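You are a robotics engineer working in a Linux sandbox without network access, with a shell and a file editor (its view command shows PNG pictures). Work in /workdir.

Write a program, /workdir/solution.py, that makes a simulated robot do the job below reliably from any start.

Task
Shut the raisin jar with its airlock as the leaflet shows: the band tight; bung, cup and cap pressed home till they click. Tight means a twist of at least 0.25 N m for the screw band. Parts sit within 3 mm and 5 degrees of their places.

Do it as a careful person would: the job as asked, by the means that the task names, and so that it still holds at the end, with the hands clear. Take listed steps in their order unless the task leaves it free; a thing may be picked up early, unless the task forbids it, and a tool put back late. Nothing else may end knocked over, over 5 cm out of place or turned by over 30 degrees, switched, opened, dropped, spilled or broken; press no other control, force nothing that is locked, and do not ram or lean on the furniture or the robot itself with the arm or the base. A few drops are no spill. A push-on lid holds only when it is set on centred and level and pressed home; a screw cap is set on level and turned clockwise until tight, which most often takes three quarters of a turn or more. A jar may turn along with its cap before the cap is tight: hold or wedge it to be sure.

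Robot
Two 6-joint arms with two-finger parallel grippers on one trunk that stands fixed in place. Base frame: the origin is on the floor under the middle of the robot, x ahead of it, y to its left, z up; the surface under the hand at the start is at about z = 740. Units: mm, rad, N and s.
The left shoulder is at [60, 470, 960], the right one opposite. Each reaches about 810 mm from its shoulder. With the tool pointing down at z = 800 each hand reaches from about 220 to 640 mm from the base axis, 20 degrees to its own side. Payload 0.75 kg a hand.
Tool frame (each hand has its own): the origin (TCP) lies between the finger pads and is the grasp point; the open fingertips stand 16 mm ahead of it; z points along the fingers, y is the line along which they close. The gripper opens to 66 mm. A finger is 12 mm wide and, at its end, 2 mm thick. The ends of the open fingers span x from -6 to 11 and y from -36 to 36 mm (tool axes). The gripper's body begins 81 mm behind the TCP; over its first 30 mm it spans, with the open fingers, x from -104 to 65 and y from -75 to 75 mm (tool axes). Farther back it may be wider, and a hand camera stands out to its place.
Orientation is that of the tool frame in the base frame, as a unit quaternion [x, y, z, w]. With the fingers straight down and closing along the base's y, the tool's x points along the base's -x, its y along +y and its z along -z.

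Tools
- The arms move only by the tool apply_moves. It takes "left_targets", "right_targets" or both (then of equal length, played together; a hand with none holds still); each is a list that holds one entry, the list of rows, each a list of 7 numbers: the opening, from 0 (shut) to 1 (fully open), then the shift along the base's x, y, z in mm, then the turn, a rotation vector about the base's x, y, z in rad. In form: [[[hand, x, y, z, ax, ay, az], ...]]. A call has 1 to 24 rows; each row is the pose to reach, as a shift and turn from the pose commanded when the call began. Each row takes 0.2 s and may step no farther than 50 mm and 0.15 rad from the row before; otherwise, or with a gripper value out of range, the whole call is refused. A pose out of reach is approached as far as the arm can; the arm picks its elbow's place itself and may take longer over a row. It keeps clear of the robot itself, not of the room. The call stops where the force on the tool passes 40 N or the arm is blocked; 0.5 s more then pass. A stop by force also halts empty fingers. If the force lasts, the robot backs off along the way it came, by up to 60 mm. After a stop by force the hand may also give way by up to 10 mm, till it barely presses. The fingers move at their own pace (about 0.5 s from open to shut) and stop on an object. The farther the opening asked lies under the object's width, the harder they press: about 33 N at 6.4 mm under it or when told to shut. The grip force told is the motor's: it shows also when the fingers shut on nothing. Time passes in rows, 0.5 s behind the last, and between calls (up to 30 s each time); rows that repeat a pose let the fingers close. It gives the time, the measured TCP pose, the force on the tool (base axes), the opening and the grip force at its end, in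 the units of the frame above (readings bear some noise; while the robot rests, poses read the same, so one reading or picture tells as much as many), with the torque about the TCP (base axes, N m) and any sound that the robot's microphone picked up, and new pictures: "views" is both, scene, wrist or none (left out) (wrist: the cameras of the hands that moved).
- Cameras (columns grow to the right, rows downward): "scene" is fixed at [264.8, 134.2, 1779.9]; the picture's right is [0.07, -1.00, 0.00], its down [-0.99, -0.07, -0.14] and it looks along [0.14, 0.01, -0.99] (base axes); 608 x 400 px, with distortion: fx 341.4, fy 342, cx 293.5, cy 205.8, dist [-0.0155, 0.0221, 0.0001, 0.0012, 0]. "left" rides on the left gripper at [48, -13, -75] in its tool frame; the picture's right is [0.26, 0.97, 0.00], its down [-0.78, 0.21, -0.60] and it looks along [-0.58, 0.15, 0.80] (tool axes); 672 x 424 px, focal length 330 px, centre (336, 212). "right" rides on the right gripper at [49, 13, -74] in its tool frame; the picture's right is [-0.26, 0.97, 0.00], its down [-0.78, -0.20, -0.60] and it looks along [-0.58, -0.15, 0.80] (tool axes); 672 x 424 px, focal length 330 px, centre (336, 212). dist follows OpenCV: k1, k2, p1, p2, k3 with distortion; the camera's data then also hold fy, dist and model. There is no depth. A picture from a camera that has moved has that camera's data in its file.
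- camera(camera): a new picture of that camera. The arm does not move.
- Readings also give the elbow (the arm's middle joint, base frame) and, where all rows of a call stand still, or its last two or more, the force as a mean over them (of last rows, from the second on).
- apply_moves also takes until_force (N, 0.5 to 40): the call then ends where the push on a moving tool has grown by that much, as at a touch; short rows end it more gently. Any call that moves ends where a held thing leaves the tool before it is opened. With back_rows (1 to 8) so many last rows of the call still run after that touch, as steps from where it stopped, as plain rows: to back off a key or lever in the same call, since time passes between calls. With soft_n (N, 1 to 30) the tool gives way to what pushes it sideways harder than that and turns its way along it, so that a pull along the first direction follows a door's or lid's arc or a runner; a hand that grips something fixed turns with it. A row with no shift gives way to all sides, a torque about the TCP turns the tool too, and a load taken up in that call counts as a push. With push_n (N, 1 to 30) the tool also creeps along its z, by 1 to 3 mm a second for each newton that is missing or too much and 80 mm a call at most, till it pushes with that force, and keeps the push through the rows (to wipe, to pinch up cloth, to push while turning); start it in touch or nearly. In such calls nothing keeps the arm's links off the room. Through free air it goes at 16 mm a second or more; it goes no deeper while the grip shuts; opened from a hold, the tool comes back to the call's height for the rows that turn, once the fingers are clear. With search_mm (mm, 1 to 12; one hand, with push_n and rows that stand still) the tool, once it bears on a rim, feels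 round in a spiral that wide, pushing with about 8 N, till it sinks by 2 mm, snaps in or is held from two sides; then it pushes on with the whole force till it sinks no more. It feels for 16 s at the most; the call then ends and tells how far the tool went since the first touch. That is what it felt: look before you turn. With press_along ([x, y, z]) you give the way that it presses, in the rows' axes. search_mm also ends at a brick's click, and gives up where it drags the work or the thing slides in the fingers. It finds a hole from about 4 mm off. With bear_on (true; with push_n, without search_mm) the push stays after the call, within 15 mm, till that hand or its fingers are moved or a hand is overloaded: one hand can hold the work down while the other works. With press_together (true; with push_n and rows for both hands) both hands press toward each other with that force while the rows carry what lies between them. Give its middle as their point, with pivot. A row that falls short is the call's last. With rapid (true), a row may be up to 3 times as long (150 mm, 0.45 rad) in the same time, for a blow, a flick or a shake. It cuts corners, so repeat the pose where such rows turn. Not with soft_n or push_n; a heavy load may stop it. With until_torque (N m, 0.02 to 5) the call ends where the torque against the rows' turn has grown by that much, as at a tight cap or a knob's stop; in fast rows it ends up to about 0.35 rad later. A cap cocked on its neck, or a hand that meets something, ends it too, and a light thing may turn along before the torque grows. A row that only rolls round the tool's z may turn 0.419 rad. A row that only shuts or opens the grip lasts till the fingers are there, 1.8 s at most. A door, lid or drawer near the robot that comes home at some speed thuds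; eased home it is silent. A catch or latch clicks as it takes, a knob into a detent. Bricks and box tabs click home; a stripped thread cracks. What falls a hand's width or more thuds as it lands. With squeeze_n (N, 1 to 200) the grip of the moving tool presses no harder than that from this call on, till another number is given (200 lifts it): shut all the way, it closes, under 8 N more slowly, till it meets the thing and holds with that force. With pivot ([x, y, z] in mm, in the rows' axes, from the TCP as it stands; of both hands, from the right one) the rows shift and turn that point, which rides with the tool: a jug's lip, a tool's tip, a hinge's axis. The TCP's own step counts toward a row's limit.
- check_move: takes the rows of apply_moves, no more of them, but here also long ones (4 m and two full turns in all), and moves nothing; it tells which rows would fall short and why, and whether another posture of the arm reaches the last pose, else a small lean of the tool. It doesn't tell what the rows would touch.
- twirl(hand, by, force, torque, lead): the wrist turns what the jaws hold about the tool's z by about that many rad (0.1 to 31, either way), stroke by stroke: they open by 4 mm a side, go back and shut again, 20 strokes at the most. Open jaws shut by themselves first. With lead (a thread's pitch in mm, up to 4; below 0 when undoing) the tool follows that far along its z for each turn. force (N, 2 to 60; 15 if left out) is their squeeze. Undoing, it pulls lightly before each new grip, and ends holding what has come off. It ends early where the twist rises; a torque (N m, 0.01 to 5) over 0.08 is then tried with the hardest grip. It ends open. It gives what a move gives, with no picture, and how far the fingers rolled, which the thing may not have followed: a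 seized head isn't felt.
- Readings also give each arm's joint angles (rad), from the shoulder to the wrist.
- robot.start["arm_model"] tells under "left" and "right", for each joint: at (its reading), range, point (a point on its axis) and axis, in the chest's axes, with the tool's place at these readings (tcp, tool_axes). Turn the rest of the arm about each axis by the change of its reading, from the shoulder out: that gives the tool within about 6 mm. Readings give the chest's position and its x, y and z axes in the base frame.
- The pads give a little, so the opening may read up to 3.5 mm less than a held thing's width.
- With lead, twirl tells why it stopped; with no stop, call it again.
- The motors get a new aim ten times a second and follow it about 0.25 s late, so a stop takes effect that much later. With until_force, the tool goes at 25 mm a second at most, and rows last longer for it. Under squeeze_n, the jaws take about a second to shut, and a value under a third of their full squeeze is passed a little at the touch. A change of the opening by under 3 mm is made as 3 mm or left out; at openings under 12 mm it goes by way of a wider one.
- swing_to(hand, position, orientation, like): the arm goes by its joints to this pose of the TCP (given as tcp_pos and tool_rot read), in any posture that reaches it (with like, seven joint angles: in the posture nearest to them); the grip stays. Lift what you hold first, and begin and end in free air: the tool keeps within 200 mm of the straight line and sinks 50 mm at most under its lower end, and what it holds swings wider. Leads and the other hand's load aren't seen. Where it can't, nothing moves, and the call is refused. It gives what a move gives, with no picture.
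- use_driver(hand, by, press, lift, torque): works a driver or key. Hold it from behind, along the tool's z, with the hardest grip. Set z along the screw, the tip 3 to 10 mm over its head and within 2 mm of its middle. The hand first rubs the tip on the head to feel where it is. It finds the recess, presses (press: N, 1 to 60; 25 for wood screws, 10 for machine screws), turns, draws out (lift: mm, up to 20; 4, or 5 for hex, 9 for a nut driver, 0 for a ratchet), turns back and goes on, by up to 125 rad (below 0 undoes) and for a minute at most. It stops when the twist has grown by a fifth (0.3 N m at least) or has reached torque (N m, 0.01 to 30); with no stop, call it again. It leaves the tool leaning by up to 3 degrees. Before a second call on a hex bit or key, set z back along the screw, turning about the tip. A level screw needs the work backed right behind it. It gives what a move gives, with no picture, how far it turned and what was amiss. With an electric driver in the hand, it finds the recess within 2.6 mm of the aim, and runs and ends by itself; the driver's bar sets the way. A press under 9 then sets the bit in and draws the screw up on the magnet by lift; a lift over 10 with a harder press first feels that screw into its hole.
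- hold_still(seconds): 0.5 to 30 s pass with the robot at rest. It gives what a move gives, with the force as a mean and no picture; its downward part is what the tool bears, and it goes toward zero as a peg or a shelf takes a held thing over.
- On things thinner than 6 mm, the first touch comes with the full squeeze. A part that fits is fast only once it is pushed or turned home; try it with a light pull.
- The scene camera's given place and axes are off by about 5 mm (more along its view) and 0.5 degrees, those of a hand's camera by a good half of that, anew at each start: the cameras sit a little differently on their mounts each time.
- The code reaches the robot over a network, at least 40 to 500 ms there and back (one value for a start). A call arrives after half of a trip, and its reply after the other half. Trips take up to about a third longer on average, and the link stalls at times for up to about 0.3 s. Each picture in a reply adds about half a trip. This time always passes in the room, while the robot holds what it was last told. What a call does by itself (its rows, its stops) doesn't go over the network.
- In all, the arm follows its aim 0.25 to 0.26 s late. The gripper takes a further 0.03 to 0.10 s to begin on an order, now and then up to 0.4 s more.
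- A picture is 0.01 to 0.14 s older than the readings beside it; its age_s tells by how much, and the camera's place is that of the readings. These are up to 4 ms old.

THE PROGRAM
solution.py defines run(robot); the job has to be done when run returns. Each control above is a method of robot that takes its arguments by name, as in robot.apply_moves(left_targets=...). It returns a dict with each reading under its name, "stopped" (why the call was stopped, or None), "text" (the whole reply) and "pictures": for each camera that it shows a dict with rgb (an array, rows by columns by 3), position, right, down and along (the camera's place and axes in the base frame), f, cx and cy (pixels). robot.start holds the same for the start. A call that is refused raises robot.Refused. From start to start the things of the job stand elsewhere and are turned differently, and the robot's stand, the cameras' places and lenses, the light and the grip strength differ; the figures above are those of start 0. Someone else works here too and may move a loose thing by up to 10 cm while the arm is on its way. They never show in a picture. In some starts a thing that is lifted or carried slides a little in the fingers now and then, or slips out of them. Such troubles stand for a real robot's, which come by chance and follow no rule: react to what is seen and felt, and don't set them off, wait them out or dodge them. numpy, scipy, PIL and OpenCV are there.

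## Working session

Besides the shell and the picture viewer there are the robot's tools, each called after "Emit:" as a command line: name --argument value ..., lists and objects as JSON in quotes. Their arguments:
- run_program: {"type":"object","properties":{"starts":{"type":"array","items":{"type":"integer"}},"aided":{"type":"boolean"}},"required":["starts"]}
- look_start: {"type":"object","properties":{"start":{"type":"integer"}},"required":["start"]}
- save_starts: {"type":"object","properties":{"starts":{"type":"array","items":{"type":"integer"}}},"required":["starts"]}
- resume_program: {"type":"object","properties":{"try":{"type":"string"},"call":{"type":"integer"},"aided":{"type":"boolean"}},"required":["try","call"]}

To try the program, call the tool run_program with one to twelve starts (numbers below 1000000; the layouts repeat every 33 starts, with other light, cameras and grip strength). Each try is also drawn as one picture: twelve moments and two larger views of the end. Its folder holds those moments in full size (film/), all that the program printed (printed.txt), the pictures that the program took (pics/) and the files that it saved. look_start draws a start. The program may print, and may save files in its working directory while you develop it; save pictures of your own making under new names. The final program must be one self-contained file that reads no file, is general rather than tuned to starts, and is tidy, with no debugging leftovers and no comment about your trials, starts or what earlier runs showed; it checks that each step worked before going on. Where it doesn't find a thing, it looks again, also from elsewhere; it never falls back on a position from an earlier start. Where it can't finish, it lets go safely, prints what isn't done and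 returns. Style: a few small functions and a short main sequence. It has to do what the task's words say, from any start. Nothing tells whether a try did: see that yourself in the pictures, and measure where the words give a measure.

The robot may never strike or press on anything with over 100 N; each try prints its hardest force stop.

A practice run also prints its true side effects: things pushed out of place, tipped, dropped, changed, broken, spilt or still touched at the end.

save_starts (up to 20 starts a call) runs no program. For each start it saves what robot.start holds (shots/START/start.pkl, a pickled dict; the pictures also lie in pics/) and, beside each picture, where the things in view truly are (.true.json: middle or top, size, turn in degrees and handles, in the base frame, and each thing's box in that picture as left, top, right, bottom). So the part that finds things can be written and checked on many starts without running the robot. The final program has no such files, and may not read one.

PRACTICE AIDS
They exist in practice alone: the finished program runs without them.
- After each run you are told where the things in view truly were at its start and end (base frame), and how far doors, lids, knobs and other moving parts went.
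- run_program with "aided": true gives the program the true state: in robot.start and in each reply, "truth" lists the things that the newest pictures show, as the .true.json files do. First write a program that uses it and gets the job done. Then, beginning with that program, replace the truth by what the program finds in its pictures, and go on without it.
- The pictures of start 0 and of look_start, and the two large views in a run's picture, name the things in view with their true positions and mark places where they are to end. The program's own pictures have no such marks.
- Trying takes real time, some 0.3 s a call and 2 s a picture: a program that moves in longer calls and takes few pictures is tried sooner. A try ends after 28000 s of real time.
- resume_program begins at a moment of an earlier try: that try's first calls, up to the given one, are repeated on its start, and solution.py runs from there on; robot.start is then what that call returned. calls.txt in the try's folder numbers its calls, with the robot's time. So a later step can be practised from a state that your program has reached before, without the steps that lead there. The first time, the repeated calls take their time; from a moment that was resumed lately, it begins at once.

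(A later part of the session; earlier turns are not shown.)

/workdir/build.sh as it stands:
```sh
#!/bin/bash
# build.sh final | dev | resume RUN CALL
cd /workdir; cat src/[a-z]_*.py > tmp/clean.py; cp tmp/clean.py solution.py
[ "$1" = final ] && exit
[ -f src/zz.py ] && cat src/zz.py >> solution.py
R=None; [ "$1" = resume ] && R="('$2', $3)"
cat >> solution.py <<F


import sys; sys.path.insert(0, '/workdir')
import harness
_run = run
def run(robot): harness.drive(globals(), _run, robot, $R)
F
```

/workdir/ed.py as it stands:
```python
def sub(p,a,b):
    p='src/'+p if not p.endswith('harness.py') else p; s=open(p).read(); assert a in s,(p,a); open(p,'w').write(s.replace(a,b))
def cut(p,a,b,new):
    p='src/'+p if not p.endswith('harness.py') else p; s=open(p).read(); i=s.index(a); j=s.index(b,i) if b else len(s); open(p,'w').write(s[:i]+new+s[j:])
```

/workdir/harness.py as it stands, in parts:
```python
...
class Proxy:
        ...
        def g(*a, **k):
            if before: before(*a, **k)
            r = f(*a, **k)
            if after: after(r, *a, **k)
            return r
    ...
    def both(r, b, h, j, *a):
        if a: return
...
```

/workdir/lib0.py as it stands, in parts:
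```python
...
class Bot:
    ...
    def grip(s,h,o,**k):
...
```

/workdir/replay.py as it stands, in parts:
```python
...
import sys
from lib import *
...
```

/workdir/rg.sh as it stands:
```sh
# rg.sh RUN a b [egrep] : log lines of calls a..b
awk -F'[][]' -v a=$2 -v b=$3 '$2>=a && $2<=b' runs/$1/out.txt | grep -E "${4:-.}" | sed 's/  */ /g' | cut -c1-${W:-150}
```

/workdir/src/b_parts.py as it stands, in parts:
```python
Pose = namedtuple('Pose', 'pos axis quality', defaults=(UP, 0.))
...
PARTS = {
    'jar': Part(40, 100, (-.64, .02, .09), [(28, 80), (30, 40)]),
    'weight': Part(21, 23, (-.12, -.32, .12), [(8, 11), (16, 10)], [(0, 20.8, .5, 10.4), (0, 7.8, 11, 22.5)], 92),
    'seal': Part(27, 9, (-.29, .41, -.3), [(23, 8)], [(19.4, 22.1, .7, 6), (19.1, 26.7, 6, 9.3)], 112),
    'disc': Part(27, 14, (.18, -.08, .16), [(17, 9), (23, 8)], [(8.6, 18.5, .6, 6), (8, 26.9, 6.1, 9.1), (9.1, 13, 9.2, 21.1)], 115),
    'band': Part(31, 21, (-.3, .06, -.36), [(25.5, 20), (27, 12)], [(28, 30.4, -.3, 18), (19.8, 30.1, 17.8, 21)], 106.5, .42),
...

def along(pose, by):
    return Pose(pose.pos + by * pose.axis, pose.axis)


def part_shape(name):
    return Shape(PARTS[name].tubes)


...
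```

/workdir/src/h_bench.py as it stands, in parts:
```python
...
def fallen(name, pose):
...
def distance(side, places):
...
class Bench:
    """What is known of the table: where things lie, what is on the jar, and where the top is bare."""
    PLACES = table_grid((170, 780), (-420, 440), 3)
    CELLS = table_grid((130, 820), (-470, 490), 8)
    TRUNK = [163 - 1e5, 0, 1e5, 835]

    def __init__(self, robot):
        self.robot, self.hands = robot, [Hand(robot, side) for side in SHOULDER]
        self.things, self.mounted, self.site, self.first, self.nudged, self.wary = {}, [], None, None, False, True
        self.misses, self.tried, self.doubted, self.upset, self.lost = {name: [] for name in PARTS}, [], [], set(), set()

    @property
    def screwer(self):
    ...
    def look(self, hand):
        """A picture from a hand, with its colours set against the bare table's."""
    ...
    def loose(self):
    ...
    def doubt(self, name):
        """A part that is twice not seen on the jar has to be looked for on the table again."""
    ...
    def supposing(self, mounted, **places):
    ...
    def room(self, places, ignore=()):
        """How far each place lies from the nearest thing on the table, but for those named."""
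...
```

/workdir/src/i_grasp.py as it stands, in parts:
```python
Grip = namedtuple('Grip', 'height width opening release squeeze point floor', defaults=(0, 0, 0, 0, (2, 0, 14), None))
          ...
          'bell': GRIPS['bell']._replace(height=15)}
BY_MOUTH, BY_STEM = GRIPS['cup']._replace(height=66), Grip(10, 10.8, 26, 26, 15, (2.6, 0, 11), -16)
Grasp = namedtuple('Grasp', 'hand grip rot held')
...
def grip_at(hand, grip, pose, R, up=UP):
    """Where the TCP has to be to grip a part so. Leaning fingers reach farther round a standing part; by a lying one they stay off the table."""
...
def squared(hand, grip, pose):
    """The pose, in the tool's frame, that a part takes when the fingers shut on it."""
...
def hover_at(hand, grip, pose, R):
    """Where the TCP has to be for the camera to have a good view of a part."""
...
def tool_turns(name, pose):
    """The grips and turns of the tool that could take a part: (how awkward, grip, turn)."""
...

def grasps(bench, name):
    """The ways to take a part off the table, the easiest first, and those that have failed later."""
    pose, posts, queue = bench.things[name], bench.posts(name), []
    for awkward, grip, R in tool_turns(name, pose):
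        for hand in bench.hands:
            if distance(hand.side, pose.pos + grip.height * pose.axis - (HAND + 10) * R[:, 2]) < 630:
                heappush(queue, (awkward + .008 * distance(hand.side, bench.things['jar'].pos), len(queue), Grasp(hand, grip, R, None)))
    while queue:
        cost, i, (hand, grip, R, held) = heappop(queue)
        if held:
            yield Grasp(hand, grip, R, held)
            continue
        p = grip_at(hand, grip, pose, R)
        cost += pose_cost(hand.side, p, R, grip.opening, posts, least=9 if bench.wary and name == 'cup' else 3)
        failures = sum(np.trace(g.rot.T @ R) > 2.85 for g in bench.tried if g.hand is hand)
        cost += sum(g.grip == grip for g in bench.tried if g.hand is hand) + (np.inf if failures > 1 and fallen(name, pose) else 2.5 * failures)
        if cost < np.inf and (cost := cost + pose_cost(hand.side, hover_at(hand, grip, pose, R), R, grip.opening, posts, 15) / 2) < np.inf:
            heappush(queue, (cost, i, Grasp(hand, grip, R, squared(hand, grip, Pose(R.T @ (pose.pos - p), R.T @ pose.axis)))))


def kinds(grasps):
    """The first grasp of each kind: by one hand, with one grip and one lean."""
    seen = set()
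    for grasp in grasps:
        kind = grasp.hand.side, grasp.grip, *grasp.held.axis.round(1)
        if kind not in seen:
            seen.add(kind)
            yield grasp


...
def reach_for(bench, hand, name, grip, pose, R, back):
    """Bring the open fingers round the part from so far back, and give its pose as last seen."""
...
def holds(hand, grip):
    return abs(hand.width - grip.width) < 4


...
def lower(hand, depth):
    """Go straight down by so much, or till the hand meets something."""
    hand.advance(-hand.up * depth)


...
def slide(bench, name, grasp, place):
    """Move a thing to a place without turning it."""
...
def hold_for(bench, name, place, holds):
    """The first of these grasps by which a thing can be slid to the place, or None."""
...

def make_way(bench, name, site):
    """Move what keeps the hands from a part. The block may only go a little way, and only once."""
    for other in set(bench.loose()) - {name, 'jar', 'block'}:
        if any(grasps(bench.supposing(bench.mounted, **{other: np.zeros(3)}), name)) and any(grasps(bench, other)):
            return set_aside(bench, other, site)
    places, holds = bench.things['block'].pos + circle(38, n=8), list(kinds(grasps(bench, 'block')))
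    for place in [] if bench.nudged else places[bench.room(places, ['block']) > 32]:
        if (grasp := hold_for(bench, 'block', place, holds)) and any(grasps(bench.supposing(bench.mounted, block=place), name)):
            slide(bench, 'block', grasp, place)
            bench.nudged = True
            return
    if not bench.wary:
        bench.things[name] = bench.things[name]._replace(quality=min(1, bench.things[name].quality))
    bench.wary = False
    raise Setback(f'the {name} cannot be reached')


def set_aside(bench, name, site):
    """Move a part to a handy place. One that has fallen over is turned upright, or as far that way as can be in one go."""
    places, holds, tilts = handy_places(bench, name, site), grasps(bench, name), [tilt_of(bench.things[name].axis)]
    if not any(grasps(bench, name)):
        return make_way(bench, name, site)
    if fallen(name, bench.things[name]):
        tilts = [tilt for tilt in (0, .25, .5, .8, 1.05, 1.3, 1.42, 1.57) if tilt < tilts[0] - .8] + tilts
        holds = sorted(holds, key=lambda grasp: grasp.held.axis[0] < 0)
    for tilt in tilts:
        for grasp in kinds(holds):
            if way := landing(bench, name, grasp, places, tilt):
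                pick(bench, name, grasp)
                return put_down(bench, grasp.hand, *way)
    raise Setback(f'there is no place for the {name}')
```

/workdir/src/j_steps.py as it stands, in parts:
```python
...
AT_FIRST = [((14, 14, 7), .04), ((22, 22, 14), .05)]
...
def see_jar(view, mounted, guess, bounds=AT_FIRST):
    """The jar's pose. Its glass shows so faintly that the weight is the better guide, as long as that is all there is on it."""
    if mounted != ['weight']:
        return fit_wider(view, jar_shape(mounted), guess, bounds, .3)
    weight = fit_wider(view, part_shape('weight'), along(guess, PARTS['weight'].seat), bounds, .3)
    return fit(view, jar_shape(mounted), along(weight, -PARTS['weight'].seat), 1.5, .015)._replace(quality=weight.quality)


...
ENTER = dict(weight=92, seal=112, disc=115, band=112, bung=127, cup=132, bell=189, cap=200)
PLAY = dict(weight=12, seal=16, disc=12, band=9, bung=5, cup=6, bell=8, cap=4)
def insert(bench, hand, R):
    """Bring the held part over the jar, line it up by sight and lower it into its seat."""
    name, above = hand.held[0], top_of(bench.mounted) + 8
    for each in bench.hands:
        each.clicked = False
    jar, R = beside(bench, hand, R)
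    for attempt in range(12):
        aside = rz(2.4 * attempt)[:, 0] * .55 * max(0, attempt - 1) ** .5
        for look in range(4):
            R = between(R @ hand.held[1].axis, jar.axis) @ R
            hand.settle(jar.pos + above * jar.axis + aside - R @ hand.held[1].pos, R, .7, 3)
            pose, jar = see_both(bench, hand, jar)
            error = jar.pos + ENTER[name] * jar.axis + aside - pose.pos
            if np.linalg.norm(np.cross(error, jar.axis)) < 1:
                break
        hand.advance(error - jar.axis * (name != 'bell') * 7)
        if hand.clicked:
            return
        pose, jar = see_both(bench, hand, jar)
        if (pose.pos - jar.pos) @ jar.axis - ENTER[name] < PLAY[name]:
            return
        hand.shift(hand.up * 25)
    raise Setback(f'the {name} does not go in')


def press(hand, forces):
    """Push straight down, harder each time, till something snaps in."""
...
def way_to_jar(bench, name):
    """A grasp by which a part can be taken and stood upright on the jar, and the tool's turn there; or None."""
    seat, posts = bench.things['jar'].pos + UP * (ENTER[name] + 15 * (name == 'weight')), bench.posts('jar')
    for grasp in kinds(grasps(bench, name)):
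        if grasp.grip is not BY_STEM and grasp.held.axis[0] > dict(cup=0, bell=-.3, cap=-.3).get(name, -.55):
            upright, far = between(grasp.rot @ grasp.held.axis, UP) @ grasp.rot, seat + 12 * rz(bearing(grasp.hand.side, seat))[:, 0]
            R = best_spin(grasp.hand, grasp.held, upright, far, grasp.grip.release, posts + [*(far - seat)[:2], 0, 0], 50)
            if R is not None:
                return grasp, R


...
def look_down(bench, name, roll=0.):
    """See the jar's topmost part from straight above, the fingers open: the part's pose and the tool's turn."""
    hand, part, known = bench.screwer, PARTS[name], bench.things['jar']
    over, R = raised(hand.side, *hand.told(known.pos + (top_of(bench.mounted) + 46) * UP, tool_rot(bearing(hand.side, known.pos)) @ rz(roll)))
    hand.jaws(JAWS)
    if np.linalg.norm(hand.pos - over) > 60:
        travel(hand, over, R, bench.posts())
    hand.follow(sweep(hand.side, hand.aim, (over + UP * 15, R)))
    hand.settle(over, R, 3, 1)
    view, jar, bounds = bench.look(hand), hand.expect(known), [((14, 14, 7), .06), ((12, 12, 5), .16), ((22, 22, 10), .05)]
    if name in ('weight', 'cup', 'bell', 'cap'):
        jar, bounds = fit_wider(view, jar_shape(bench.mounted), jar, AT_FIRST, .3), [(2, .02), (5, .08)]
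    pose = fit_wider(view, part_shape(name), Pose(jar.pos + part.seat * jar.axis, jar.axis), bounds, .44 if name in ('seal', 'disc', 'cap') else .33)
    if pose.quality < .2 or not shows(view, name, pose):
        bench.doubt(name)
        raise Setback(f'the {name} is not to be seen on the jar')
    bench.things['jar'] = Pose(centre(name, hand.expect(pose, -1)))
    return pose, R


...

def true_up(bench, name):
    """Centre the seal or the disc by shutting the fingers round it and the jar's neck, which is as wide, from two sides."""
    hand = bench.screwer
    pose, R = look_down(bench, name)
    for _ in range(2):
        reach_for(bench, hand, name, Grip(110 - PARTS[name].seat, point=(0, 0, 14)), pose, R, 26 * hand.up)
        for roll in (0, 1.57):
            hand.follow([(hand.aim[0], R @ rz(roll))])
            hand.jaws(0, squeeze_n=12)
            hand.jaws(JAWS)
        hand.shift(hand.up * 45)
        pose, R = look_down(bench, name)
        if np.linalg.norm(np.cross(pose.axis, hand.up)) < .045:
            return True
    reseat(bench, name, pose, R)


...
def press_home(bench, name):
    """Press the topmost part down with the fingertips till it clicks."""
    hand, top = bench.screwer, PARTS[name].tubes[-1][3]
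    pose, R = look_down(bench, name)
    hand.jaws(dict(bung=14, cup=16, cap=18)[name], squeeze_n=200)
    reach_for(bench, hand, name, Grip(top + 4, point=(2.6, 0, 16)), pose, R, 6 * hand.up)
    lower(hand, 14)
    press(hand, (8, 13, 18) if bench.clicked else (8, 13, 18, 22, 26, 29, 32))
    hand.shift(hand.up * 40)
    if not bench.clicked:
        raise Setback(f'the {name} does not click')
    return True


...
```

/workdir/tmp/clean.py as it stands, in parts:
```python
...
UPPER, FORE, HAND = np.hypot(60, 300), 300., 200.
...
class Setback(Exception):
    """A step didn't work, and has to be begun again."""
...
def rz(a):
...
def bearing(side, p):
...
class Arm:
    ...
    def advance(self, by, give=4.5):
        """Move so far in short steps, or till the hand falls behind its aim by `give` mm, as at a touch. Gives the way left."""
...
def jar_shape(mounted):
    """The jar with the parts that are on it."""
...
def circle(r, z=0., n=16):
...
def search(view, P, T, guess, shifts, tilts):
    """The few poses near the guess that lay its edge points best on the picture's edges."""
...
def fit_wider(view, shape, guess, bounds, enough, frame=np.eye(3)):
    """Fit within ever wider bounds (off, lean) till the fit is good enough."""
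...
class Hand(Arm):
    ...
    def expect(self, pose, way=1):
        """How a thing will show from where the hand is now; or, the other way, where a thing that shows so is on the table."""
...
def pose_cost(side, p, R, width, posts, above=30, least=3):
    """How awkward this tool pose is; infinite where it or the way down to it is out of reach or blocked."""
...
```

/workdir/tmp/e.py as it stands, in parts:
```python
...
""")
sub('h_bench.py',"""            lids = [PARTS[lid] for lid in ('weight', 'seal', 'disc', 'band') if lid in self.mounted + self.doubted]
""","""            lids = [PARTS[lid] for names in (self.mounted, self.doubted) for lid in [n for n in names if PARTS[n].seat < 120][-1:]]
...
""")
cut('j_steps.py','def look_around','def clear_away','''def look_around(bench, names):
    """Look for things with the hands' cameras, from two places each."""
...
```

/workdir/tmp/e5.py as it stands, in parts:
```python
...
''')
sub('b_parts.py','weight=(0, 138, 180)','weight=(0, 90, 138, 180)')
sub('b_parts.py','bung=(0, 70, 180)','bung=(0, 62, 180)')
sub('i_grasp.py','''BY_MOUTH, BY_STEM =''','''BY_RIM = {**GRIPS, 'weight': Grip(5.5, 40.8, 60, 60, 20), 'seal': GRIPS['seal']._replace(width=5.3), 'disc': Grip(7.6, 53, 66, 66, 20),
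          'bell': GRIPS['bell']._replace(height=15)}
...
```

Emit:
run_program --starts '[1]' --aided true

```text
start 1: the program ran to its end; ended at 13 s after 43 calls; force stops 0; side effects: none; picture: runs/046_start1/film.png
truly, at the start (base frame, mm): raisin jar middle [585.0, 163.0, 799.0], turned 63.0 degrees; stoneware weight middle [478.0, 309.0, 752.0], turned 176.0 degrees; jar seal middle [434.0, 157.0, 745.0], turned 51.0 degrees; lid disc middle [505.0, 49.0, 750.0], turned -147.0 degrees; airlock bell middle [413.0, -129.0, 755.0], turned 106.0 degrees; screw band middle [309.0, 139.0, 750.0], turned 61.0 degrees; bored bung middle [299.0, -39.0, 749.0], turned -37.0 degrees; airlock cup middle [562.0, -126.0, 756.0], turned -179.0 degrees; vent cap middle [379.0, 36.0, 746.0], turned -100.0 degrees; airlock block middle [540.0, -70.0, 750.0], turned -90.0 degrees; dried starter pack middle [335.0, 375.0, 748.0], turned -4.0 degrees; salt pack middle [445.0, 375.0, 748.0], turned 5.0 degrees; malt tin middle [545.0, 380.0, 748.0], turned -90.0 degrees
truly, at the end (base frame, mm): raisin jar middle [585.0, 163.0, 799.0], turned 63.0 degrees; stoneware weight middle [478.0, 309.0, 752.0], turned 176.0 degrees; jar seal middle [434.0, 157.0, 745.0], turned 51.0 degrees; lid disc middle [505.0, 49.0, 750.0], turned -147.0 degrees; airlock bell middle [413.0, -129.0, 755.0], turned 106.0 degrees; screw band middle [309.0, 139.0, 750.0], turned 61.0 degrees; bored bung middle [299.0, -39.0, 749.0], turned -37.0 degrees; airlock cup middle [562.0, -126.0, 756.0], turned -179.0 degrees; vent cap middle [379.0, 36.0, 746.0], turned -100.0 degrees; airlock block middle [540.0, -70.0, 750.0], turned -90.0 degrees; mill deck middle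 [490.0, -493.0, 758.0], turned -90.0 degrees; dried starter pack middle [335.0, 375.0, 748.0], turned -4.0 degrees; salt pack middle [445.0, 375.0, 748.0], turned 5.0 degrees; notched side panel middle [614.0, -502.0, 783.0], turned -90.0 degrees; plain back panel middle [650.0, -502.0, 783.0], turned -90.0 degrees; malt tin middle [545.0, 380.0, 748.0], turned -90.0 degrees
truly, parts that move: brown mailer right front ear turns from 90 (shut) to 0 (open) degrees: -0 at the start, -0 to -0 on the way, -0 at the end; brown mailer right outer wall turns from 90 (shut) to 0 (open) degrees: -0 at the start, -0 to -0 on the way, -0 at the end; brown mailer right wall top turns from 90 (shut) to 0 (open) degrees: -0 at the start, -0 to -0 on the way, -0 at the end; brown mailer front wall turns from 90 (shut) to 0 (open) degrees: 0 at the start, 0 to 0 on the way, 0 at the end; brown mailer right inner wall turns from 90 (shut) to 0 (open) degrees: -0 at the start, -0 to -0 on the way, -0 at the end
0 -1.57 0 760 (253.0, 15) | 0 0 0 760 (235.0, 2) | 0 -2.6 0 760 (234.0, 2) | 0 -1.57 0.42 760 (254.0, 16) | 0 -2.3 0.42 760 (225.0, 9) | 0 -3.14 0.42 760 (184.0, 13) | 0 -1.57 0 800 (236.0, 13) | 0 -1.57 0 830 (222.0, 15) | 
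60 -1.57 0 760 (253.0, 15) | 60 0 0 760 (235.0, 2) | 60 -2.6 0 760 (234.0, 2) | 60 -1.57 0.42 760 (254.0, 16) | 60 -2.3 0.42 760 (225.0, 9) | 60 -3.14 0.42 760 (184.0, 13) | 60 -1.57 0 800 (236.0, 13) | 60 -1.57 0 830 (222.0, 16) | 
120 -1.57 0 760 (253.0, 15) | 120 0 0 760 (235.0, 2) | 120 -2.6 0 760 (234.0, 2) | 120 -1.57 0.42 760 (254.0, 16) | 120 -2.3 0.42 760 (225.0, 9) | 120 -3.14 0.42 760 (184.0, 13) | 120 -1.57 0 800 (235.0, 12) | 120 -1.57 0 830 (222.0, 16) | 
180 -1.57 0 760 (253.0, 15) | 180 0 0 760 (235.0, 2) | 180 -2.6 0 760 (234.0, 3) | 180 -1.57 0.42 760 (254.0, 16) | 180 -2.3 0.42 760 (225.0, 9) | 180 -3.14 0.42 760 (184.0, 13) | 180 -1.57 0 800 (235.0, 12) | 180 -1.57 0 830 (222.0, 16) | 
260 -1.57 0 760 (253.0, 15) | 260 0 0 760 (235.0, 2) | 260 -2.6 0 760 (234.0, 3) | 260 -1.57 0.42 760 (253.0, 15) | 260 -2.3 0.42 760 (225.0, 9) | 260 -3.14 0.42 760 (184.0, 13) | 260 -1.57 0 800 (235.0, 12) | 260 -1.57 0 830 (222.0, 16) |
```

```bash
cd /workdir; rm src/zz.py; cat dry.sh dry.py | head -80; python3 - <<'E'
from ed import *
sub('h_bench.py','TRUNK = [163 - 1e5, 0, 1e5, 835]','TRUNK = [176 - 1e5, 0, 1e5, 848]')
sub('b_parts.py','''def along(pose, by):
    return''','''def moved_up(pose, by):
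    return''')
sub('j_steps.py',"along(guess, PARTS","moved_up(guess, PARTS")
sub('j_steps.py',"along(weight, -PARTS","moved_up(weight, -PARTS")
sub('i_grasp.py',"Grip(10, 10.8, 26,","Grip(10, 10, 26,")
sub('i_grasp.py',"return abs(hand.width - grip.width) < 4","return abs(hand.width - grip.width) < (5.2 if grip is BY_STEM else 4)")
E
grep -n "wary\|nudged\|tried" src/*.py | cut -c1-200
```

```text
(timeout 550 python3 dry.py $(seq 0 2 32) > tmp/d0.txt 2>&1 & timeout 550 python3 dry.py $(seq 1 2 32) > tmp/d1.txt 2>&1; wait); sort -n tmp/d0.txt tmp/d1.txt | sed -E 's/weight/w/g; s/ ASIDE/!/g; s/ MOVED/!/g; s/ [a-z]*:[lr](0|8|16)( |$)/\2/g; s/ [a-z]*:[lr](0|8|16)( |$)/\2/g; s/ [a-z]*:[lr](0|8|16)( |$)/\2/g; s/r-?0s/s/g; s/s-?0//g'
"""plans every layout offline, without a robot"""
import sys,time
from lib import *
import lib
from t13 import layout
G=lib.__dict__
def dry(s):
    t0=time.time()
    st=pickle.load(open(f'shots/{s}/start.pkl','rb')); L=layout(s)
    for k in range(34,70,33):
        pass
    rb=type('R',(),{'start':st})(); b=Bench.__new__(Bench); b.hands=[Hand(rb,sd) for sd in SHOULDER]; b.mounted=[]; b.things={}; out=[]; b.misses={n:[] for n in PARTS}
    for n,t in L.items():
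        if t:
            c=np.r_[t['centre'][:2],740.]; h=np.radians(t['yaw'])
            b.things[n]=resting(n,c-14*rz(h)[:,0]*(n=="cup"),-rz(h)[:,0] if n=="cup" else UP)
    if 'jar' not in b.things: return print(s,'no jar')
    y0=L['block']['centre'][1] if L['block'] else -170; x0=L['block']['centre'][0] if L['block'] else 590; C=b.CELLS
    clutter=C[~((C[:,0]>x0-300)&(C[:,0]<x0+125)&(C[:,1]>y0-100)&(C[:,1]<y0+415))]
    b.things.setdefault('block',Pose(np.array([x0,y0,740.])))
    for n in PARTS: b.things.setdefault(n,Pose(np.array([400.,480,740])))
    def paint():
        b.clutter=clutter
    def pick_(bench,n,g):
        g.hand.held=(n,g.held); out.append(f"{n}:{g.hand.side[0]}{np.degrees(np.arccos(-g.rot[2,2])):.0f}"+(f"/h{g.grip.height}r{np.degrees(g.rot[2,1]):.0f}s{np.degrees(g.rot[:,1]@b.things[n].axis):.0f}" if n=='cup' else ''))
    def slide_(bench,n,g,p): pick_(bench,n,g); b.things[n]=Pose(p); out.append('MOVED')
    def put_(bench,h,R,t): n,held=h.held; b.things[n]=Pose(t,R@held.axis); out.append('ASIDE')
    def ins_(bench,h,R): out[-1]+=f">{np.degrees(np.arccos(-R[2,2])):.0f}" if h.held[0]=='cup' else ''
    G.update(slide=slide_,pick=pick_,put_down=put_,insert=ins_,press=lambda *a:0,let_go=lambda *a:0)
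    b.upset=set(); b.wary=True; b.site=None; b.nudged=False; b.tried=[]; paint()
    for name in FINISH:
        for _ in range(12):
            try:
                if name in b.mounted: break
                if b.site is None: bring_jar(b)
                else: mount(b,name)
            except StopIteration: pass
            except Setback as w: out.append(f'FAIL({w})'); b.mounted.append(name); b.site=b.things['jar'].pos; break
        else: out.append('LOOP'); b.mounted.append(name)
    print(s,' '.join(out),f'{time.time()-t0:.0f}s',flush=True)
for s in map(int,sys.argv[1:]): dry(s)
src/h_bench.py:70:        self.things, self.mounted, self.site, self.first, self.nudged, self.wary = {}, [], None, None, False, True
src/h_bench.py:71:        self.misses, self.tried, self.doubted, self.upset, self.lost = {name: [] for name in PARTS}, [], [], set(), set()
src/h_bench.py:164:        if but and self.wary:
src/i_grasp.py:79:        cost += pose_cost(hand.side, p, R, grip.opening, posts, least=9 if bench.wary and name == 'cup' else 3)
src/i_grasp.py:80:        failures = sum(np.trace(g.rot.T @ R) > 2.85 for g in bench.tried if g.hand is hand)
src/i_grasp.py:81:        cost += sum(g.grip == grip for g in bench.tried if g.hand is hand) + (np.inf if failures > 1 and fallen(name, pose) else 2.5 * failures)
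src/i_grasp.py:125:    for off, upset in ((13, 13, 6), name in bench.upset or len(bench.tried) > 2), ((22, 22, 11), False), ((16, 16, 7), bench.stirred_at(name)):
src/i_grasp.py:192:    bench.tried.append(grasp)
src/i_grasp.py:279:    for place in [] if bench.nudged else places[bench.room(places, ['block']) > 32]:
src/i_grasp.py:282:            bench.nudged = True
src/i_grasp.py:284:    if not bench.wary:
src/i_grasp.py:286:    bench.wary = False
src/j_steps.py:343:    bench.tried, bench.wary = [], True
```

```bash
cd /workdir; python3 - <<'E'
from ed import *
sub('h_bench.py','self.nudged, self.wary = {}, [], None, None, False, True','self.nudged, self.daring = {}, [], None, None, False, 0')
sub('h_bench.py','if but and self.wary:','if but and not self.daring:')
cut('i_grasp.py','def grasps(bench, name):','def kinds(grasps):','''def failures(bench, hand, R):
    return sum(np.trace(grasp.rot.T @ R) > 2.85 for grasp in bench.tried if grasp.hand is hand)


def grasps(bench, name):
    """The ways to take a part off the table, the easiest first, and those that have failed later. The most daring plan takes it to be nearer."""
    pose, posts, queue = bench.things[name], bench.posts(name), []
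    for awkward, grip, R in tool_turns(name, pose):
        for hand in bench.hands:
            if distance(hand.side, pose.pos + grip.height * pose.axis - (HAND + 10) * R[:, 2]) < 630:
                heappush(queue, (awkward + .008 * distance(hand.side, bench.things['jar'].pos), len(queue), Grasp(hand, grip, R, None)))
    while queue:
        cost, i, (hand, grip, R, held) = heappop(queue)
        if held:
            yield Grasp(hand, grip, R, held)
            continue
        p, by = grip_at(hand, grip, pose, R), -10 * (bench.daring > 1) * rz(bearing(hand.side, pose.pos))[:, 0]
        near, failed = posts + [*by[:2], 0, 0], failures(bench, hand, R)
        cost += pose_cost(hand.side, p + by, R, grip.opening, near, least=9 if name == 'cup' and not bench.daring else 3)
        cost += sum(g.grip == grip for g in bench.tried if g.hand is hand) + (np.inf if failed > 1 and fallen(name, pose) else 2.5 * failed)
        if cost < np.inf and (cost := cost + pose_cost(hand.side, hover_at(hand, grip, pose, R) + by, R, grip.opening, near, 15) / 2) < np.inf:
            heappush(queue, (cost, i, Grasp(hand, grip, R, squared(hand, grip, Pose(R.T @ (pose.pos - p), R.T @ pose.axis)))))


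''')
cut('i_grasp.py','def make_way(bench, name, site):','def set_aside(','''def make_way(bench, name, site):
    """Move what keeps the hands from a part, or else plan more daringly. The block may only go a little way, and only once."""
    for other in set(bench.loose()) - {name, 'jar', 'block'}:
        if any(grasps(bench.supposing(bench.mounted, **{other: np.zeros(3)}), name)) and any(grasps(bench, other)):
            return set_aside(bench, other, site)
    places, holds = bench.things['block'].pos + circle(38, n=8), list(kinds(grasps(bench, 'block')))
    places = [] if bench.nudged else [place for place in places[bench.room(places, ['block']) > 32] if hold_for(bench, 'block', place, holds)]
    gains = [len(list(grasps(bench.supposing(bench.mounted, block=place), name))) for place in places]
    if any(gains):
        place = places[np.argmax(gains)]
        slide(bench, 'block', hold_for(bench, 'block', place, holds), place)
        bench.nudged = True
    elif bench.daring < 2:
        bench.daring += 1
        set_aside(bench, name, site)
    else:
        bench.things[name] = bench.things[name]._replace(quality=min(1, bench.things[name].quality))
        raise Setback(f'the {name} cannot be reached')


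''')
sub('j_steps.py','bench.tried, bench.wary = [], True','bench.tried, bench.daring = [], 0')
sub('j_steps.py','''    for grasp in kinds(grasps(bench, name)):
        if grasp.grip is not BY_STEM and grasp.held.axis[0] > dict(cup=0, bell=-.3, cap=-.3).get(name, -.55):''','''    for grasp in kinds(grasp for grasp in grasps(bench, name) if failures(bench, grasp.hand, grasp.rot) < 2):
        if grasp.grip is not BY_STEM and grasp.held.axis[0] > dict(seal=-.45, cup=.82, bell=-.3, cap=-.3).get(name, -.55):''')
sub('i_grasp.py','''    """Go straight down by so much, or till the hand meets something."""
    hand.advance(-hand.up * depth)''','''    """Go straight down by so much, or till the hand meets something. Gives whether it did."""
    return hand.advance(-hand.up * depth) > 0''')
sub('j_steps.py','''    lower(hand, 14)
    press(''','''    if not (lower(hand, 19) or bench.clicked):
        bench.doubt(name)
        raise Setback(f'the {name} is not to be felt on the jar')
    press(''')
sub('j_steps.py','''        if (pose.pos - jar.pos) @ jar.axis - ENTER[name] < PLAY[name]:
            return''','''        if (pose.pos - jar.pos) @ jar.axis - ENTER[name] < PLAY[name] and off_axis(pose, jar) < 7:
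            return''')
sub('b_parts.py','''def part_shape(name):''','''def off_axis(pose, other):
    return np.linalg.norm(np.cross(pose.pos - other.pos, other.axis))


def part_shape(name):''')
cut('j_steps.py','def true_up(bench, name):',"        reach_for(bench, hand, name, Grip(110",'''def on_the_rim(hand, seal, known):
    """Whether the seal lies so far off the jar's mouth that the open fingers would not go round both."""
    view = hand.look()
    view.solids = [(PARTS['seal'].tubes, seal)]
    guesses = hand.expect(known), Pose(seal.pos - PARTS['seal'].seat * hand.up, hand.up)
    jar = max((see_jar(view, ['weight'], guess) for guess in guesses), key=lambda jar: jar.quality)
    return jar.quality > .22 and off_axis(seal, jar) > 7.5


def true_up(bench, name):
    """Centre the seal or the disc by shutting the fingers round it and the jar's neck, which is as wide, from two sides."""
    hand, known = bench.screwer, bench.things['jar']
    pose, R = look_down(bench, name)
    for _ in range(0 if name == 'seal' and on_the_rim(hand, pose, known) else 2):
''')
E
sed -i 's/b.wary=True/b.daring=0/' dry.py; ./build.sh dev; grep -h -B1 "LET_GO" runs/0[34]*/out.txt | grep BOTH | python3 -c "
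import sys,re,collections,numpy as np
d=collections.defaultdict(list)
for l in sys.stdin:
    m=re.search(r'BOTH (\w+) rel \[(.*?)\]',l); v=[float(x) for x in m.group(2).split()]; d[m.group(1)].append(round(np.hypot(*v[:2]),1))
for k,v in d.items(): print(k,len(v),[float(x) for x in sorted(v)[-8:]])
"; time bash dry.sh
```

```text
weight 41 [2.0, 2.0, 2.1, 2.1, 2.1, 2.2, 2.3, 2.6]
seal 43 [1.8, 2.7, 2.9, 3.4, 3.9, 4.1, 4.3, 4.3]
disc 40 [1.5, 1.5, 1.7, 1.7, 2.1, 3.2, 3.3, 6.0]
bung 39 [1.1, 1.2, 1.2, 1.4, 1.4, 1.4, 1.4, 1.9]
cup 32 [0.9, 0.9, 1.1, 1.1, 1.2, 1.4, 2.1, 2.3]
bell 29 [1.4, 1.6, 1.6, 1.8, 1.8, 2.3, 2.6, 2.6]
cap 20 [0.7, 0.8, 0.9, 1.0, 1.1, 1.2, 1.5, 1.5]
0 w:l0! jar:l8! cup:l50/h66s-15! cup:l0/h48>90 3s
1 jar:l16! cup:r9/h10r9! cup:l0/h48>90 bell:r0! 3s
2 jar:l0! cup:l40/h10r-9! cup:l0/h48>90 bell:r24 cap:r24 2s
3 w:l24 cup:r9/h48r-8s-15>90 cap:l32! 1s
4 jar:l32! disc:l24 cup:l26/h48r-25>90 cap:r0! 4s
5 jar:r24! w:r24 seal:r24 disc:l24 band:r24 bung:l24 cup:r19/h48r-17>82 bell:r0! 2s
6 disc:l32 band:r0! cup:r35/h10r-32! cup:l9/h48r9>90 2s
7 jar:l0! seal:l39! band:r8! bung:l24 cup:l0/h48>90 3s
8 disc:l8! jar:l24! w:l39! band:r24 bung:r24 cup:l18/h48r-9>106 bell:r0! cap:l24 2s
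9 cup:l16/h48>74 1s
10 bung:r24 cup:r0/h48>90 bell:l8! cap:r39! 1s
11 bung:l0! jar:l16! disc:l39! cup:r8/h48>98 cap:r24 2s
12 jar:l8! w:r24 band:r24 bung:r24 cup:r0/h48>90 bell:r16! cap:r0! 2s
13 jar:l0! w:r24 cup:r33/h48r-9>58 3s
14 jar:l8! seal:l24 cup:r18/h48r-9>106 cap:r39! 2s
15 bung:r16! jar:r0! disc:l39! cup:r45/h66r-24s-15>58 6s
16 band:r8! jar:r24! cup:l0/h48>90 4s
17 jar:l0! w:r0! seal:r0! cup:r0/h48>90 bell:r0! cap:l24 2s
18 disc:r39! band:l24 cup:r8/h10! cup:l0/h48>90 2s
19 disc:l32 cup:r32/h66>58 bell:l24! cap:r24 1s
20 cup:r0/h48>90 bell:r24 cap:r24 1s
21 disc:l16! cup:r0/h48>90 1s
22 jar:r16! w:l24! disc:r24 bung:l32! cup:r8/h48s15>98 2s
23 jar:r16! seal:r24 disc:l39! cup:r26/h48r-24s15>74 2s
24 jar:l24! disc:l24 cup:r0/h48>90 cap:r0! 2s
25 jar:r0! band:l24 cup:r23/h48r-17>106 1s
26 jar:l0! cup:l50/h10r-43s15! cup:l0/h48>90 bell:r32! 3s
27 seal:l0! jar:l16! band:r0! cup:l9/h48r-9>90 cap:r0! 2s
28 jar:r8! w:r32 disc:l32 bung:r32 cup:r12/h48r-9>98 bell:l45! 2s
29 band:r0! cup:l23/h48r17! jar:r32! cup:l24/h48>66 bell:l24 3s
30 jar:r0! w:l24 seal:l24 disc:r32 bung:r32 cup:r0/h48>90 2s
31 jar:l0! w:l24 seal:l32! band:l24 block:r32! cup:r52/h10r-45! cup:l0/h48>90 bell:r0! 21s
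32 jar:l0! disc:l24 cup:l9/h48r9>90 bell:l24 cap:r0! 2s
real	0m55.245s
user	1m31.291s
sys	0m0.197s
```

```bash
cd /workdir; python3 - <<'E'
from ed import *
sub('j_steps.py',"jar, bounds = fit_wider(view, jar_shape(bench.mounted), jar, AT_FIRST, .3), [(2, .02), (5, .08)]","jar, bounds = see_jar(view, bench.mounted, jar), [(2, .02), (5, .08)]")
E
./build.sh dev; for c in 246 575 607 644 679; do bash rg.sh 042_start72 $((c-8)) $c "fit jar|BOTH|SETBACK|INSERT" | cut -c1-170; done; grep "survey" runs/042_start72/out.txt | cut -c1-40 | tr '\n' ' '; python3 replay.py 042_start72:246,575,607,644,679 3
```

```text
[238] INSERT
[242] fit jar r14 [485.9 107.3 865.6] d [-10.3 8.1 0.5] ax [-4.6 -1.1] q0.35 <jar 486,120 z740-858 yaw-157 tilt0>
[246] fit jar r8 [485.8 107.2 865.4] d [-0. -0.1 -0.2] ax [-4.7 -1.2] q0.12 <jar 486,120 z740-858 yaw-157 tilt0>
[246] SETBACK the jar is not where it was
[570] INSERT
[575] fit jar r14 [470. 155. 843.3] d [ 0.7 -0.6 0.2] ax [-3.5 -2.8] q0.08 <jar 478,136 z740-858 yaw113 tilt0>
[575] fit jar r22 [470.2 154.9 843.9] d [ 0.9 -0.7 0.8] ax [-3.5 -2.9] q0.09 <jar 478,136 z740-858 yaw113 tilt0>
[575] SETBACK the jar is not where it was
[602] INSERT
[607] fit jar r14 [468.2 155.3 842.7] d [-0.1 -0.2 0.1] ax [-3.5 -2.9] q0.10 <jar 478,136 z740-858 yaw113 tilt0>
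[607] fit jar r22 [468.3 155.3 842.8] d [-0. -0.3 0.1] ax [-3.4 -2.9] q0.10 <jar 478,136 z740-858 yaw113 tilt0>
[607] SETBACK the jar is not where it was
[639] INSERT
[644] fit jar r14 [474.2 139.5 863.7] d [ 0.4 -0.4 -0. ] ax [-3.2 -0.3] q0.02 <jar 478,136 z740-858 yaw113 tilt0>
[644] fit jar r22 [474.1 139.4 863.7] d [ 0.4 -0.4 -0. ] ax [-3.2 -0.3] q0.02 <jar 478,136 z740-858 yaw113 tilt0>
[644] SETBACK the jar is not where it was
[674] INSERT
[679] fit jar r14 [475.1 142. 863.5] d [-0.5 0.2 -0.1] ax [-3.5 -0.3] q0.04 <jar 478,136 z740-858 yaw113 tilt0>
[679] fit jar r22 [474.1 142.1 864. ] d [-1.5 0.4 0.4] ax [-3.4 -0.2] q0.03 <jar 478,136 z740-858 yaw113 tilt0>
[679] SETBACK the jar is not where it was
[7] survey jar:0.55(13) weight:0.95(1) s [34] survey jar:0.55(13) weight:0.94(1)  [35] survey jar:0.56(13) weight:0.94(1)  [78] survey jar:0.77(1) seal:1.00(2) dis [88] survey jar:0.78(1) seal:0.99(2) dis [125] survey jar:0.57(3) disc:0.84(3) ba [153] survey jar:0.57(3) disc:0.84(3) ba [190] survey jar:0.51(8) band:0.37(7) bu [222] survey jar:0.50(8) band:0.37(7) bu [260] survey jar:0.51(8) band:2.00(9) bu [287] survey jar:0.49(9) band:2.00(9) bu [329] survey jar:0.36(16) bung:0.65(4) c [472] survey jar:0.43(16) bung:0.68(4) c [526] survey jar:0.45(24) cup:0.91(30) b [549] survey jar:0.45(24) cup:0.91(30) b [558] survey jar:0.44(24) cup:2.00(24) b [590] survey jar:0.45(24) cup:2.00(16) b [622] survey jar:0.44(24) cup:2.00(22) b [659] survey jar:0.46(24) cup:2.00(21) b [694] survey jar:0.45(24) cup:2.00(23) b [746] survey jar:0.45(24) bell:0.46(4) c [772] survey jar:0.45(24) bell:0.46(4) c [813] survey jar:0.43(24) cap:0.95(3) bl [823] survey jar:0.44(24) cap:0.95(3) bl [860] survey jar:0.44(24) block:0.55(4)  ok
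```

View /workdir/tmp/s.png

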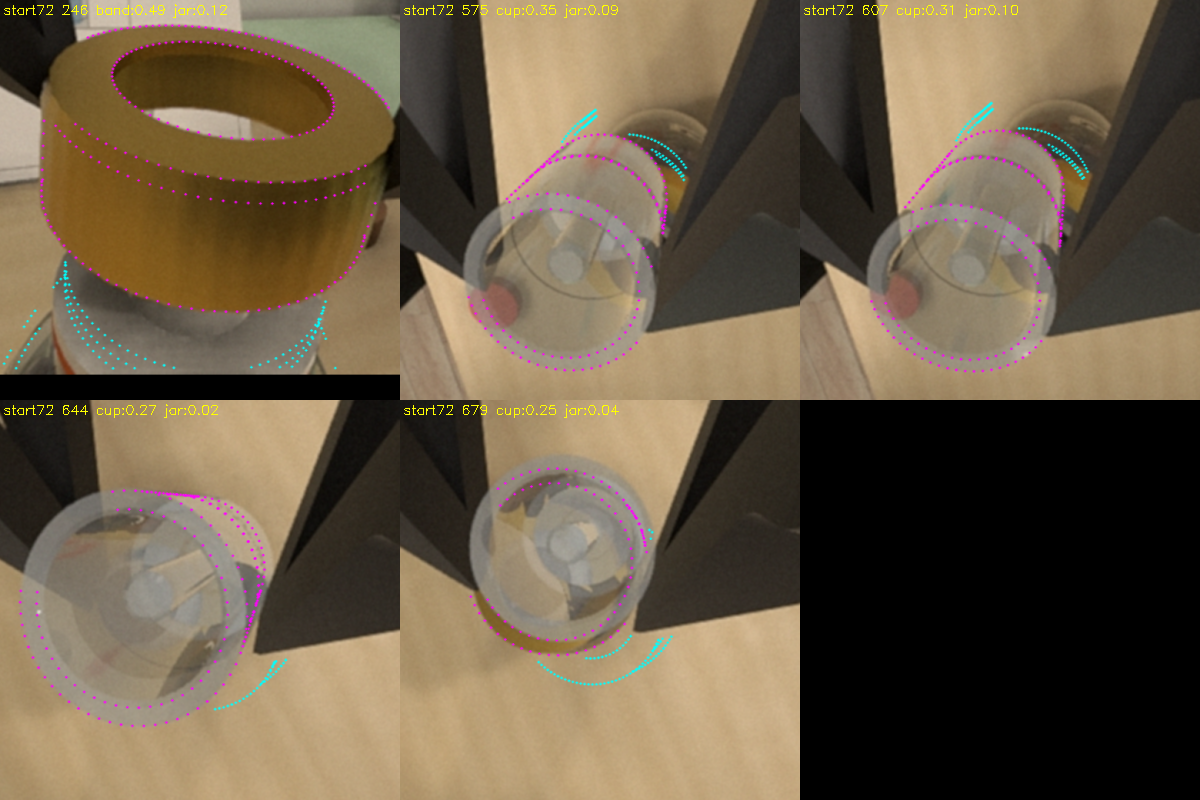

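```bash
cd /workdir; ls old | tr '\n' ' '; for f in runs/0[2-4]*/out.txt; do r=$(basename $(dirname $f)); awk -v r=$r '/PICK/{p=$3} /SETBACK.*(left the tool|slipped)/{printf "%s %s %s %s: ", r,$1,p,$NF; w=1; next} w&&/survey/{w=2} w==2&&/fit/&&$3==p{n=split($0,a,"<"); print a[n]; w=0} END{if(w)print ""}' $f; done 2>/dev/null | cut -c1-120; grep -l "left the tool\|slipped" runs/0[2-4]*/printed.txt | wc -l; ls -d runs/0[2-4]*/ | wc -l
```

```text
a_motion.py b_plan.py clean_025.py dev.py e1.py e2.py e2lib.py e3.py e4.py e5.py src_024 src_025 src_026 src_030 src_031 src_034 src_042 zz_backlash.py zz_drop.py 025_start47 [41] weight tool: weight 408,-18 z728-778 yaw-131 tilt138>
025_start64 [18] jar tool: weight 542,47 z740-763 yaw125 tilt0>
030_start58 [410] bung tool: bung 296,-69 z866-894 yaw-125 tilt19>
030_start64 [42] weight tool: weight 611,165 z740-763 yaw105 tilt0>
030_start64 [582] block tool: block 571,-72 z740-760 yaw-91 tilt0>
031_start17 [54] cap tool: bung 356,14 z740-759 yaw21 tilt0>
033_start21 [417] seal fingers: seal 317,-3 z740-749 yaw56 tilt180>
033_start21 [453] seal fingers: seal 235,-36 z740-749 yaw146 tilt180>
034_start20 [598] disc tool: disc 499,99 z740-761 yaw43 tilt180>
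035_start64 [45] weight tool: weight 509,37 z740-763 yaw118 tilt0>
035_start89 [22] jar tool: jar 547,-94 z740-858 yaw-107 tilt0>
035_start89 [543] cup tool: cup 555,-173 z738-774 yaw12 tilt90>
042_start196 [27] jar tool: weight 542,47 z740-763 yaw125 tilt0>
9
113
```

```bash
cd /workdir; cat old/zz_drop.py; for r in 033_start21 034_start20; do echo == $r; grep "PICK\|SETBACK\|END" runs/$r/out.txt | cut -c1-130 | tail -24; done; grep -c . runs/043_*/printed.txt; grep -l "left the tool\|slipped" runs/0[0-4]*/printed.txt
```

```text
print = lambda *a: None


def drop(bench, name):
    robot = bench.robot
    clear_away(bench); bench.survey()
    if harness.NAME[name] in robot.T and robot.T[harness.NAME[name]]['tilt'] > 20: return True
    if not found(bench, name): return True
    bench.tried = []
    grasp = next((g for g in grasps(bench, name) if abs(g.held.axis[0]) < .6), None)
    if not grasp or fallen(name, bench.things[name]): return True
    hand = grasp.hand
    places = table_grid((300, 520), (-200, 150), 20); places = places[np.argsort(-bench.room(places, [name]))][:60]
    for lean in 2.1, 1.9, 1.7, 1.5:
        for place in places:
            p, R = place + UP * 100, tool_rot(bearing(hand.side, place), lean)
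            if reachable(hand.side, p, R) and clearance(hand.side, p, R, 66, bench.posts(name)) > 15:
                pick(bench, name, grasp); carry(bench, hand, p, R); hand.jaws(66); robot.hold_still(seconds=2); hand.shift(UP * 60)
                bench.drops = getattr(bench, 'drops', 0) + 1
                return bench.drops % 2 == 0
    return True


def right(bench, name):
    clear_away(bench); bench.survey()
    bench.robot.say('STATE', name, bench.robot.tr(name), 'known', centre(name, bench.things[name]), round(np.degrees(tilt_of(bench.things[name].axis))))
    if not found(bench, name): raise Setback('not found')
    was = fallen(name, bench.things[name])
    if was:
        set_aside(bench, name, bench.things['jar'].pos)
    else:
        grasp = next(grasps(bench, name), None)
        if not grasp: raise Setback('no grasp')
        pick(bench, name, grasp); let_go(grasp.hand)
    bench.tried = []
    return not was


def run(robot):
    bench = Bench(robot); persist(get_ready, bench)
    bench.survey(); order = ['bell', 'cap', 'bung', 'seal', 'disc', 'band', 'weight']; k = int(robot.T['raisin jar']['centre'][0]) % 7
    for name in (order * 2)[k:k + 5]:
        bench.drops = 0; bench.upset.discard(name)
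        robot.say('DROP', name); persist(drop, bench, name); bench.tried = []
        robot.say('RIGHT', name, robot.tr(name)); ok = persist(right, bench, name); bench.tried = []
        persist(clear_away, bench); bench.survey(); robot.say('RESULT', name, ok, robot.tr(name))
== 033_start21
[458] PICK seal 4.5 right q [1.13, 0.9, 1.37, -0.0, 0.88, 0.35] tilt 0 yz 0 skew 0
[463] SETBACK the seal lies another way
[467] PICK seal 4.5 right q [0.94, 0.84, 1.9, -0.96, -0.59, 0.43] tilt 50 yz 0 skew -0
[482] SETBACK the fingers missed the seal
[487] PICK disc 15 left q [-0.67, 1.16, 0.82, -0.04, 0.89, 0.14] tilt 16 yz 0 skew 0
[511] PICK disc 15 right q [0.92, 1.28, 0.57, -0.02, 1.16, 0.14] tilt 8 yz 0 skew 0
[536] PICK disc 15 left q [-0.71, 1.03, 1.06, -0.0, 1.05, 0.86] tilt 0 yz 0 skew 0
[552] PICK band 10 right q [0.96, 0.94, 1.26, 0.0, 0.94, -0.09] tilt 0 yz 0 skew 0
[577] PICK band 10 right q [1.06, 1.27, 0.58, -0.0, 1.28, 0.01] tilt 0 yz 0 skew 0
[582] SETBACK the band lies another way
[586] PICK band 8.85 right q [1.08, 1.17, 0.81, -0.09, 1.05, 0.6] tilt 8 yz 0 skew -0
[611] PICK band 10 left q [-0.77, 1.05, 1.03, 0.0, 1.06, -2.08] tilt 0 yz 0 skew 0
[615] SETBACK the band lies another way
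[618] PICK band 8.85 right q [0.89, 1.24, 0.94, 1.17, 0.34, -1.43] tilt 50 yz 0 skew -0
[623] SETBACK the band is not where it seemed to be
[627] PICK band 8.85 right q [0.83, 1.32, 0.76, 1.06, 0.63, -1.5] tilt 50 yz 0 skew -0
[657] PICK band 8.85 left q [-1.12, 0.83, 1.78, -0.7, -0.4, 0.44] tilt 50 yz 0 skew -0
[690] PICK band 10 right q [0.89, 0.82, 1.5, -0.0, 0.82, 0.1] tilt 0 yz 0 skew 0
[711] PICK weight 16 right q [0.7, 0.74, 1.63, -0.18, 0.69, 1.09] tilt 8 yz 0 skew 0
[734] PICK weight 16 right q [1.02, 1.23, 0.65, 0.04, 1.13, -0.31] tilt 8 yz 0 skew 0
[739] SETBACK the weight lies another way
[743] PICK weight 5.45 right q [0.96, 1.19, 0.76, 0.25, 1.02, -0.99] tilt 16 yz 0 skew 0
[768] PICK weight 16 right q [0.99, 1.2, 0.75, 0.02, 0.92, -0.06] tilt 16 yz 0 skew 0
[787] END <weight 396,-215 z740-763 yaw-106 tilt0> <seal 234,-38 z739-758 yaw152 tilt173> <disc 530,79 z740-761 yaw-115 tilt0> <ba
== 034_start20
[574] PICK disc 15 left q [-0.73, 1.22, 0.67, 0.0, 1.25, -0.47] tilt 0 yz 0 skew 0
[579] SETBACK the disc lies another way
[583] PICK disc 7.6 left q [-0.44, 1.17, 1.07, -1.06, 1.04, 2.03] tilt 50 yz 0 skew 0
[598] SETBACK stopped in row 4 (left hand): the held thing left the tool
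[605] PICK disc 15 left q [-0.71, 1.24, 0.63, 0.0, 1.27, -0.97] tilt 0 yz 0 skew 0
[620] SETBACK the fingers missed the disc
[624] PICK disc 15 left q [-0.71, 1.23, 0.65, -0.0, 1.26, 1.12] tilt 0 yz 0 skew 0
[643] SETBACK the fingers missed the disc
[648] PICK band 10 right q [0.63, 0.95, 1.24, -0.0, 0.95, 0.11] tilt 0 yz 0 skew 0
[697] PICK band 10 right q [0.72, 0.71, 1.72, 0.0, 0.71, -0.07] tilt 0 yz 0 skew 0
[701] SETBACK the band is not where it seemed to be
[704] PICK band 10 right q [0.72, 0.71, 1.72, 0.0, 0.71, -0.07] tilt 0 yz 0 skew 0
[708] SETBACK the band is not where it seemed to be
[760] SETBACK no grasp
[785] PICK band 10 right q [0.88, 1.02, 1.35, -0.47, 1.44, 2.68] tilt 45 yz 0 skew 0
[790] SETBACK the band is not where it seemed to be
[818] PICK band 10 right q [0.88, 1.02, 1.35, -0.47, 1.44, 2.68] tilt 45 yz 0 skew 0
[823] SETBACK the band is not where it seemed to be
[851] SETBACK not found
[876] SETBACK not found
[901] SETBACK not found
[926] SETBACK not found
[951] SETBACK not found
[952] END <weight 345,147 z740-763 yaw76 tilt0> <seal 356,-13 z731-796 yaw1 tilt63> <disc 497,102 z740-761 yaw43 tilt180> <band 46
runs/043_start1000/printed.txt:5
runs/043_start1001/printed.txt:1
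runs/043_start1002/printed.txt:1
runs/043_start1003/printed.txt:1
runs/043_start1004/printed.txt:0
runs/043_start1005/printed.txt:3
runs/043_start1006/printed.txt:9
runs/043_start1007/printed.txt:13
runs/043_start1008/printed.txt:1
runs/043_start1009/printed.txt:2
runs/025_start47/printed.txt
runs/025_start64/printed.txt
runs/030_start58/printed.txt
runs/030_start64/printed.txt
runs/035_start64/printed.txt
runs/035_start89/printed.txt
runs/042_start196/printed.txt
runs/043_start1000/printed.txt
runs/043_start1001/printed.txt
```

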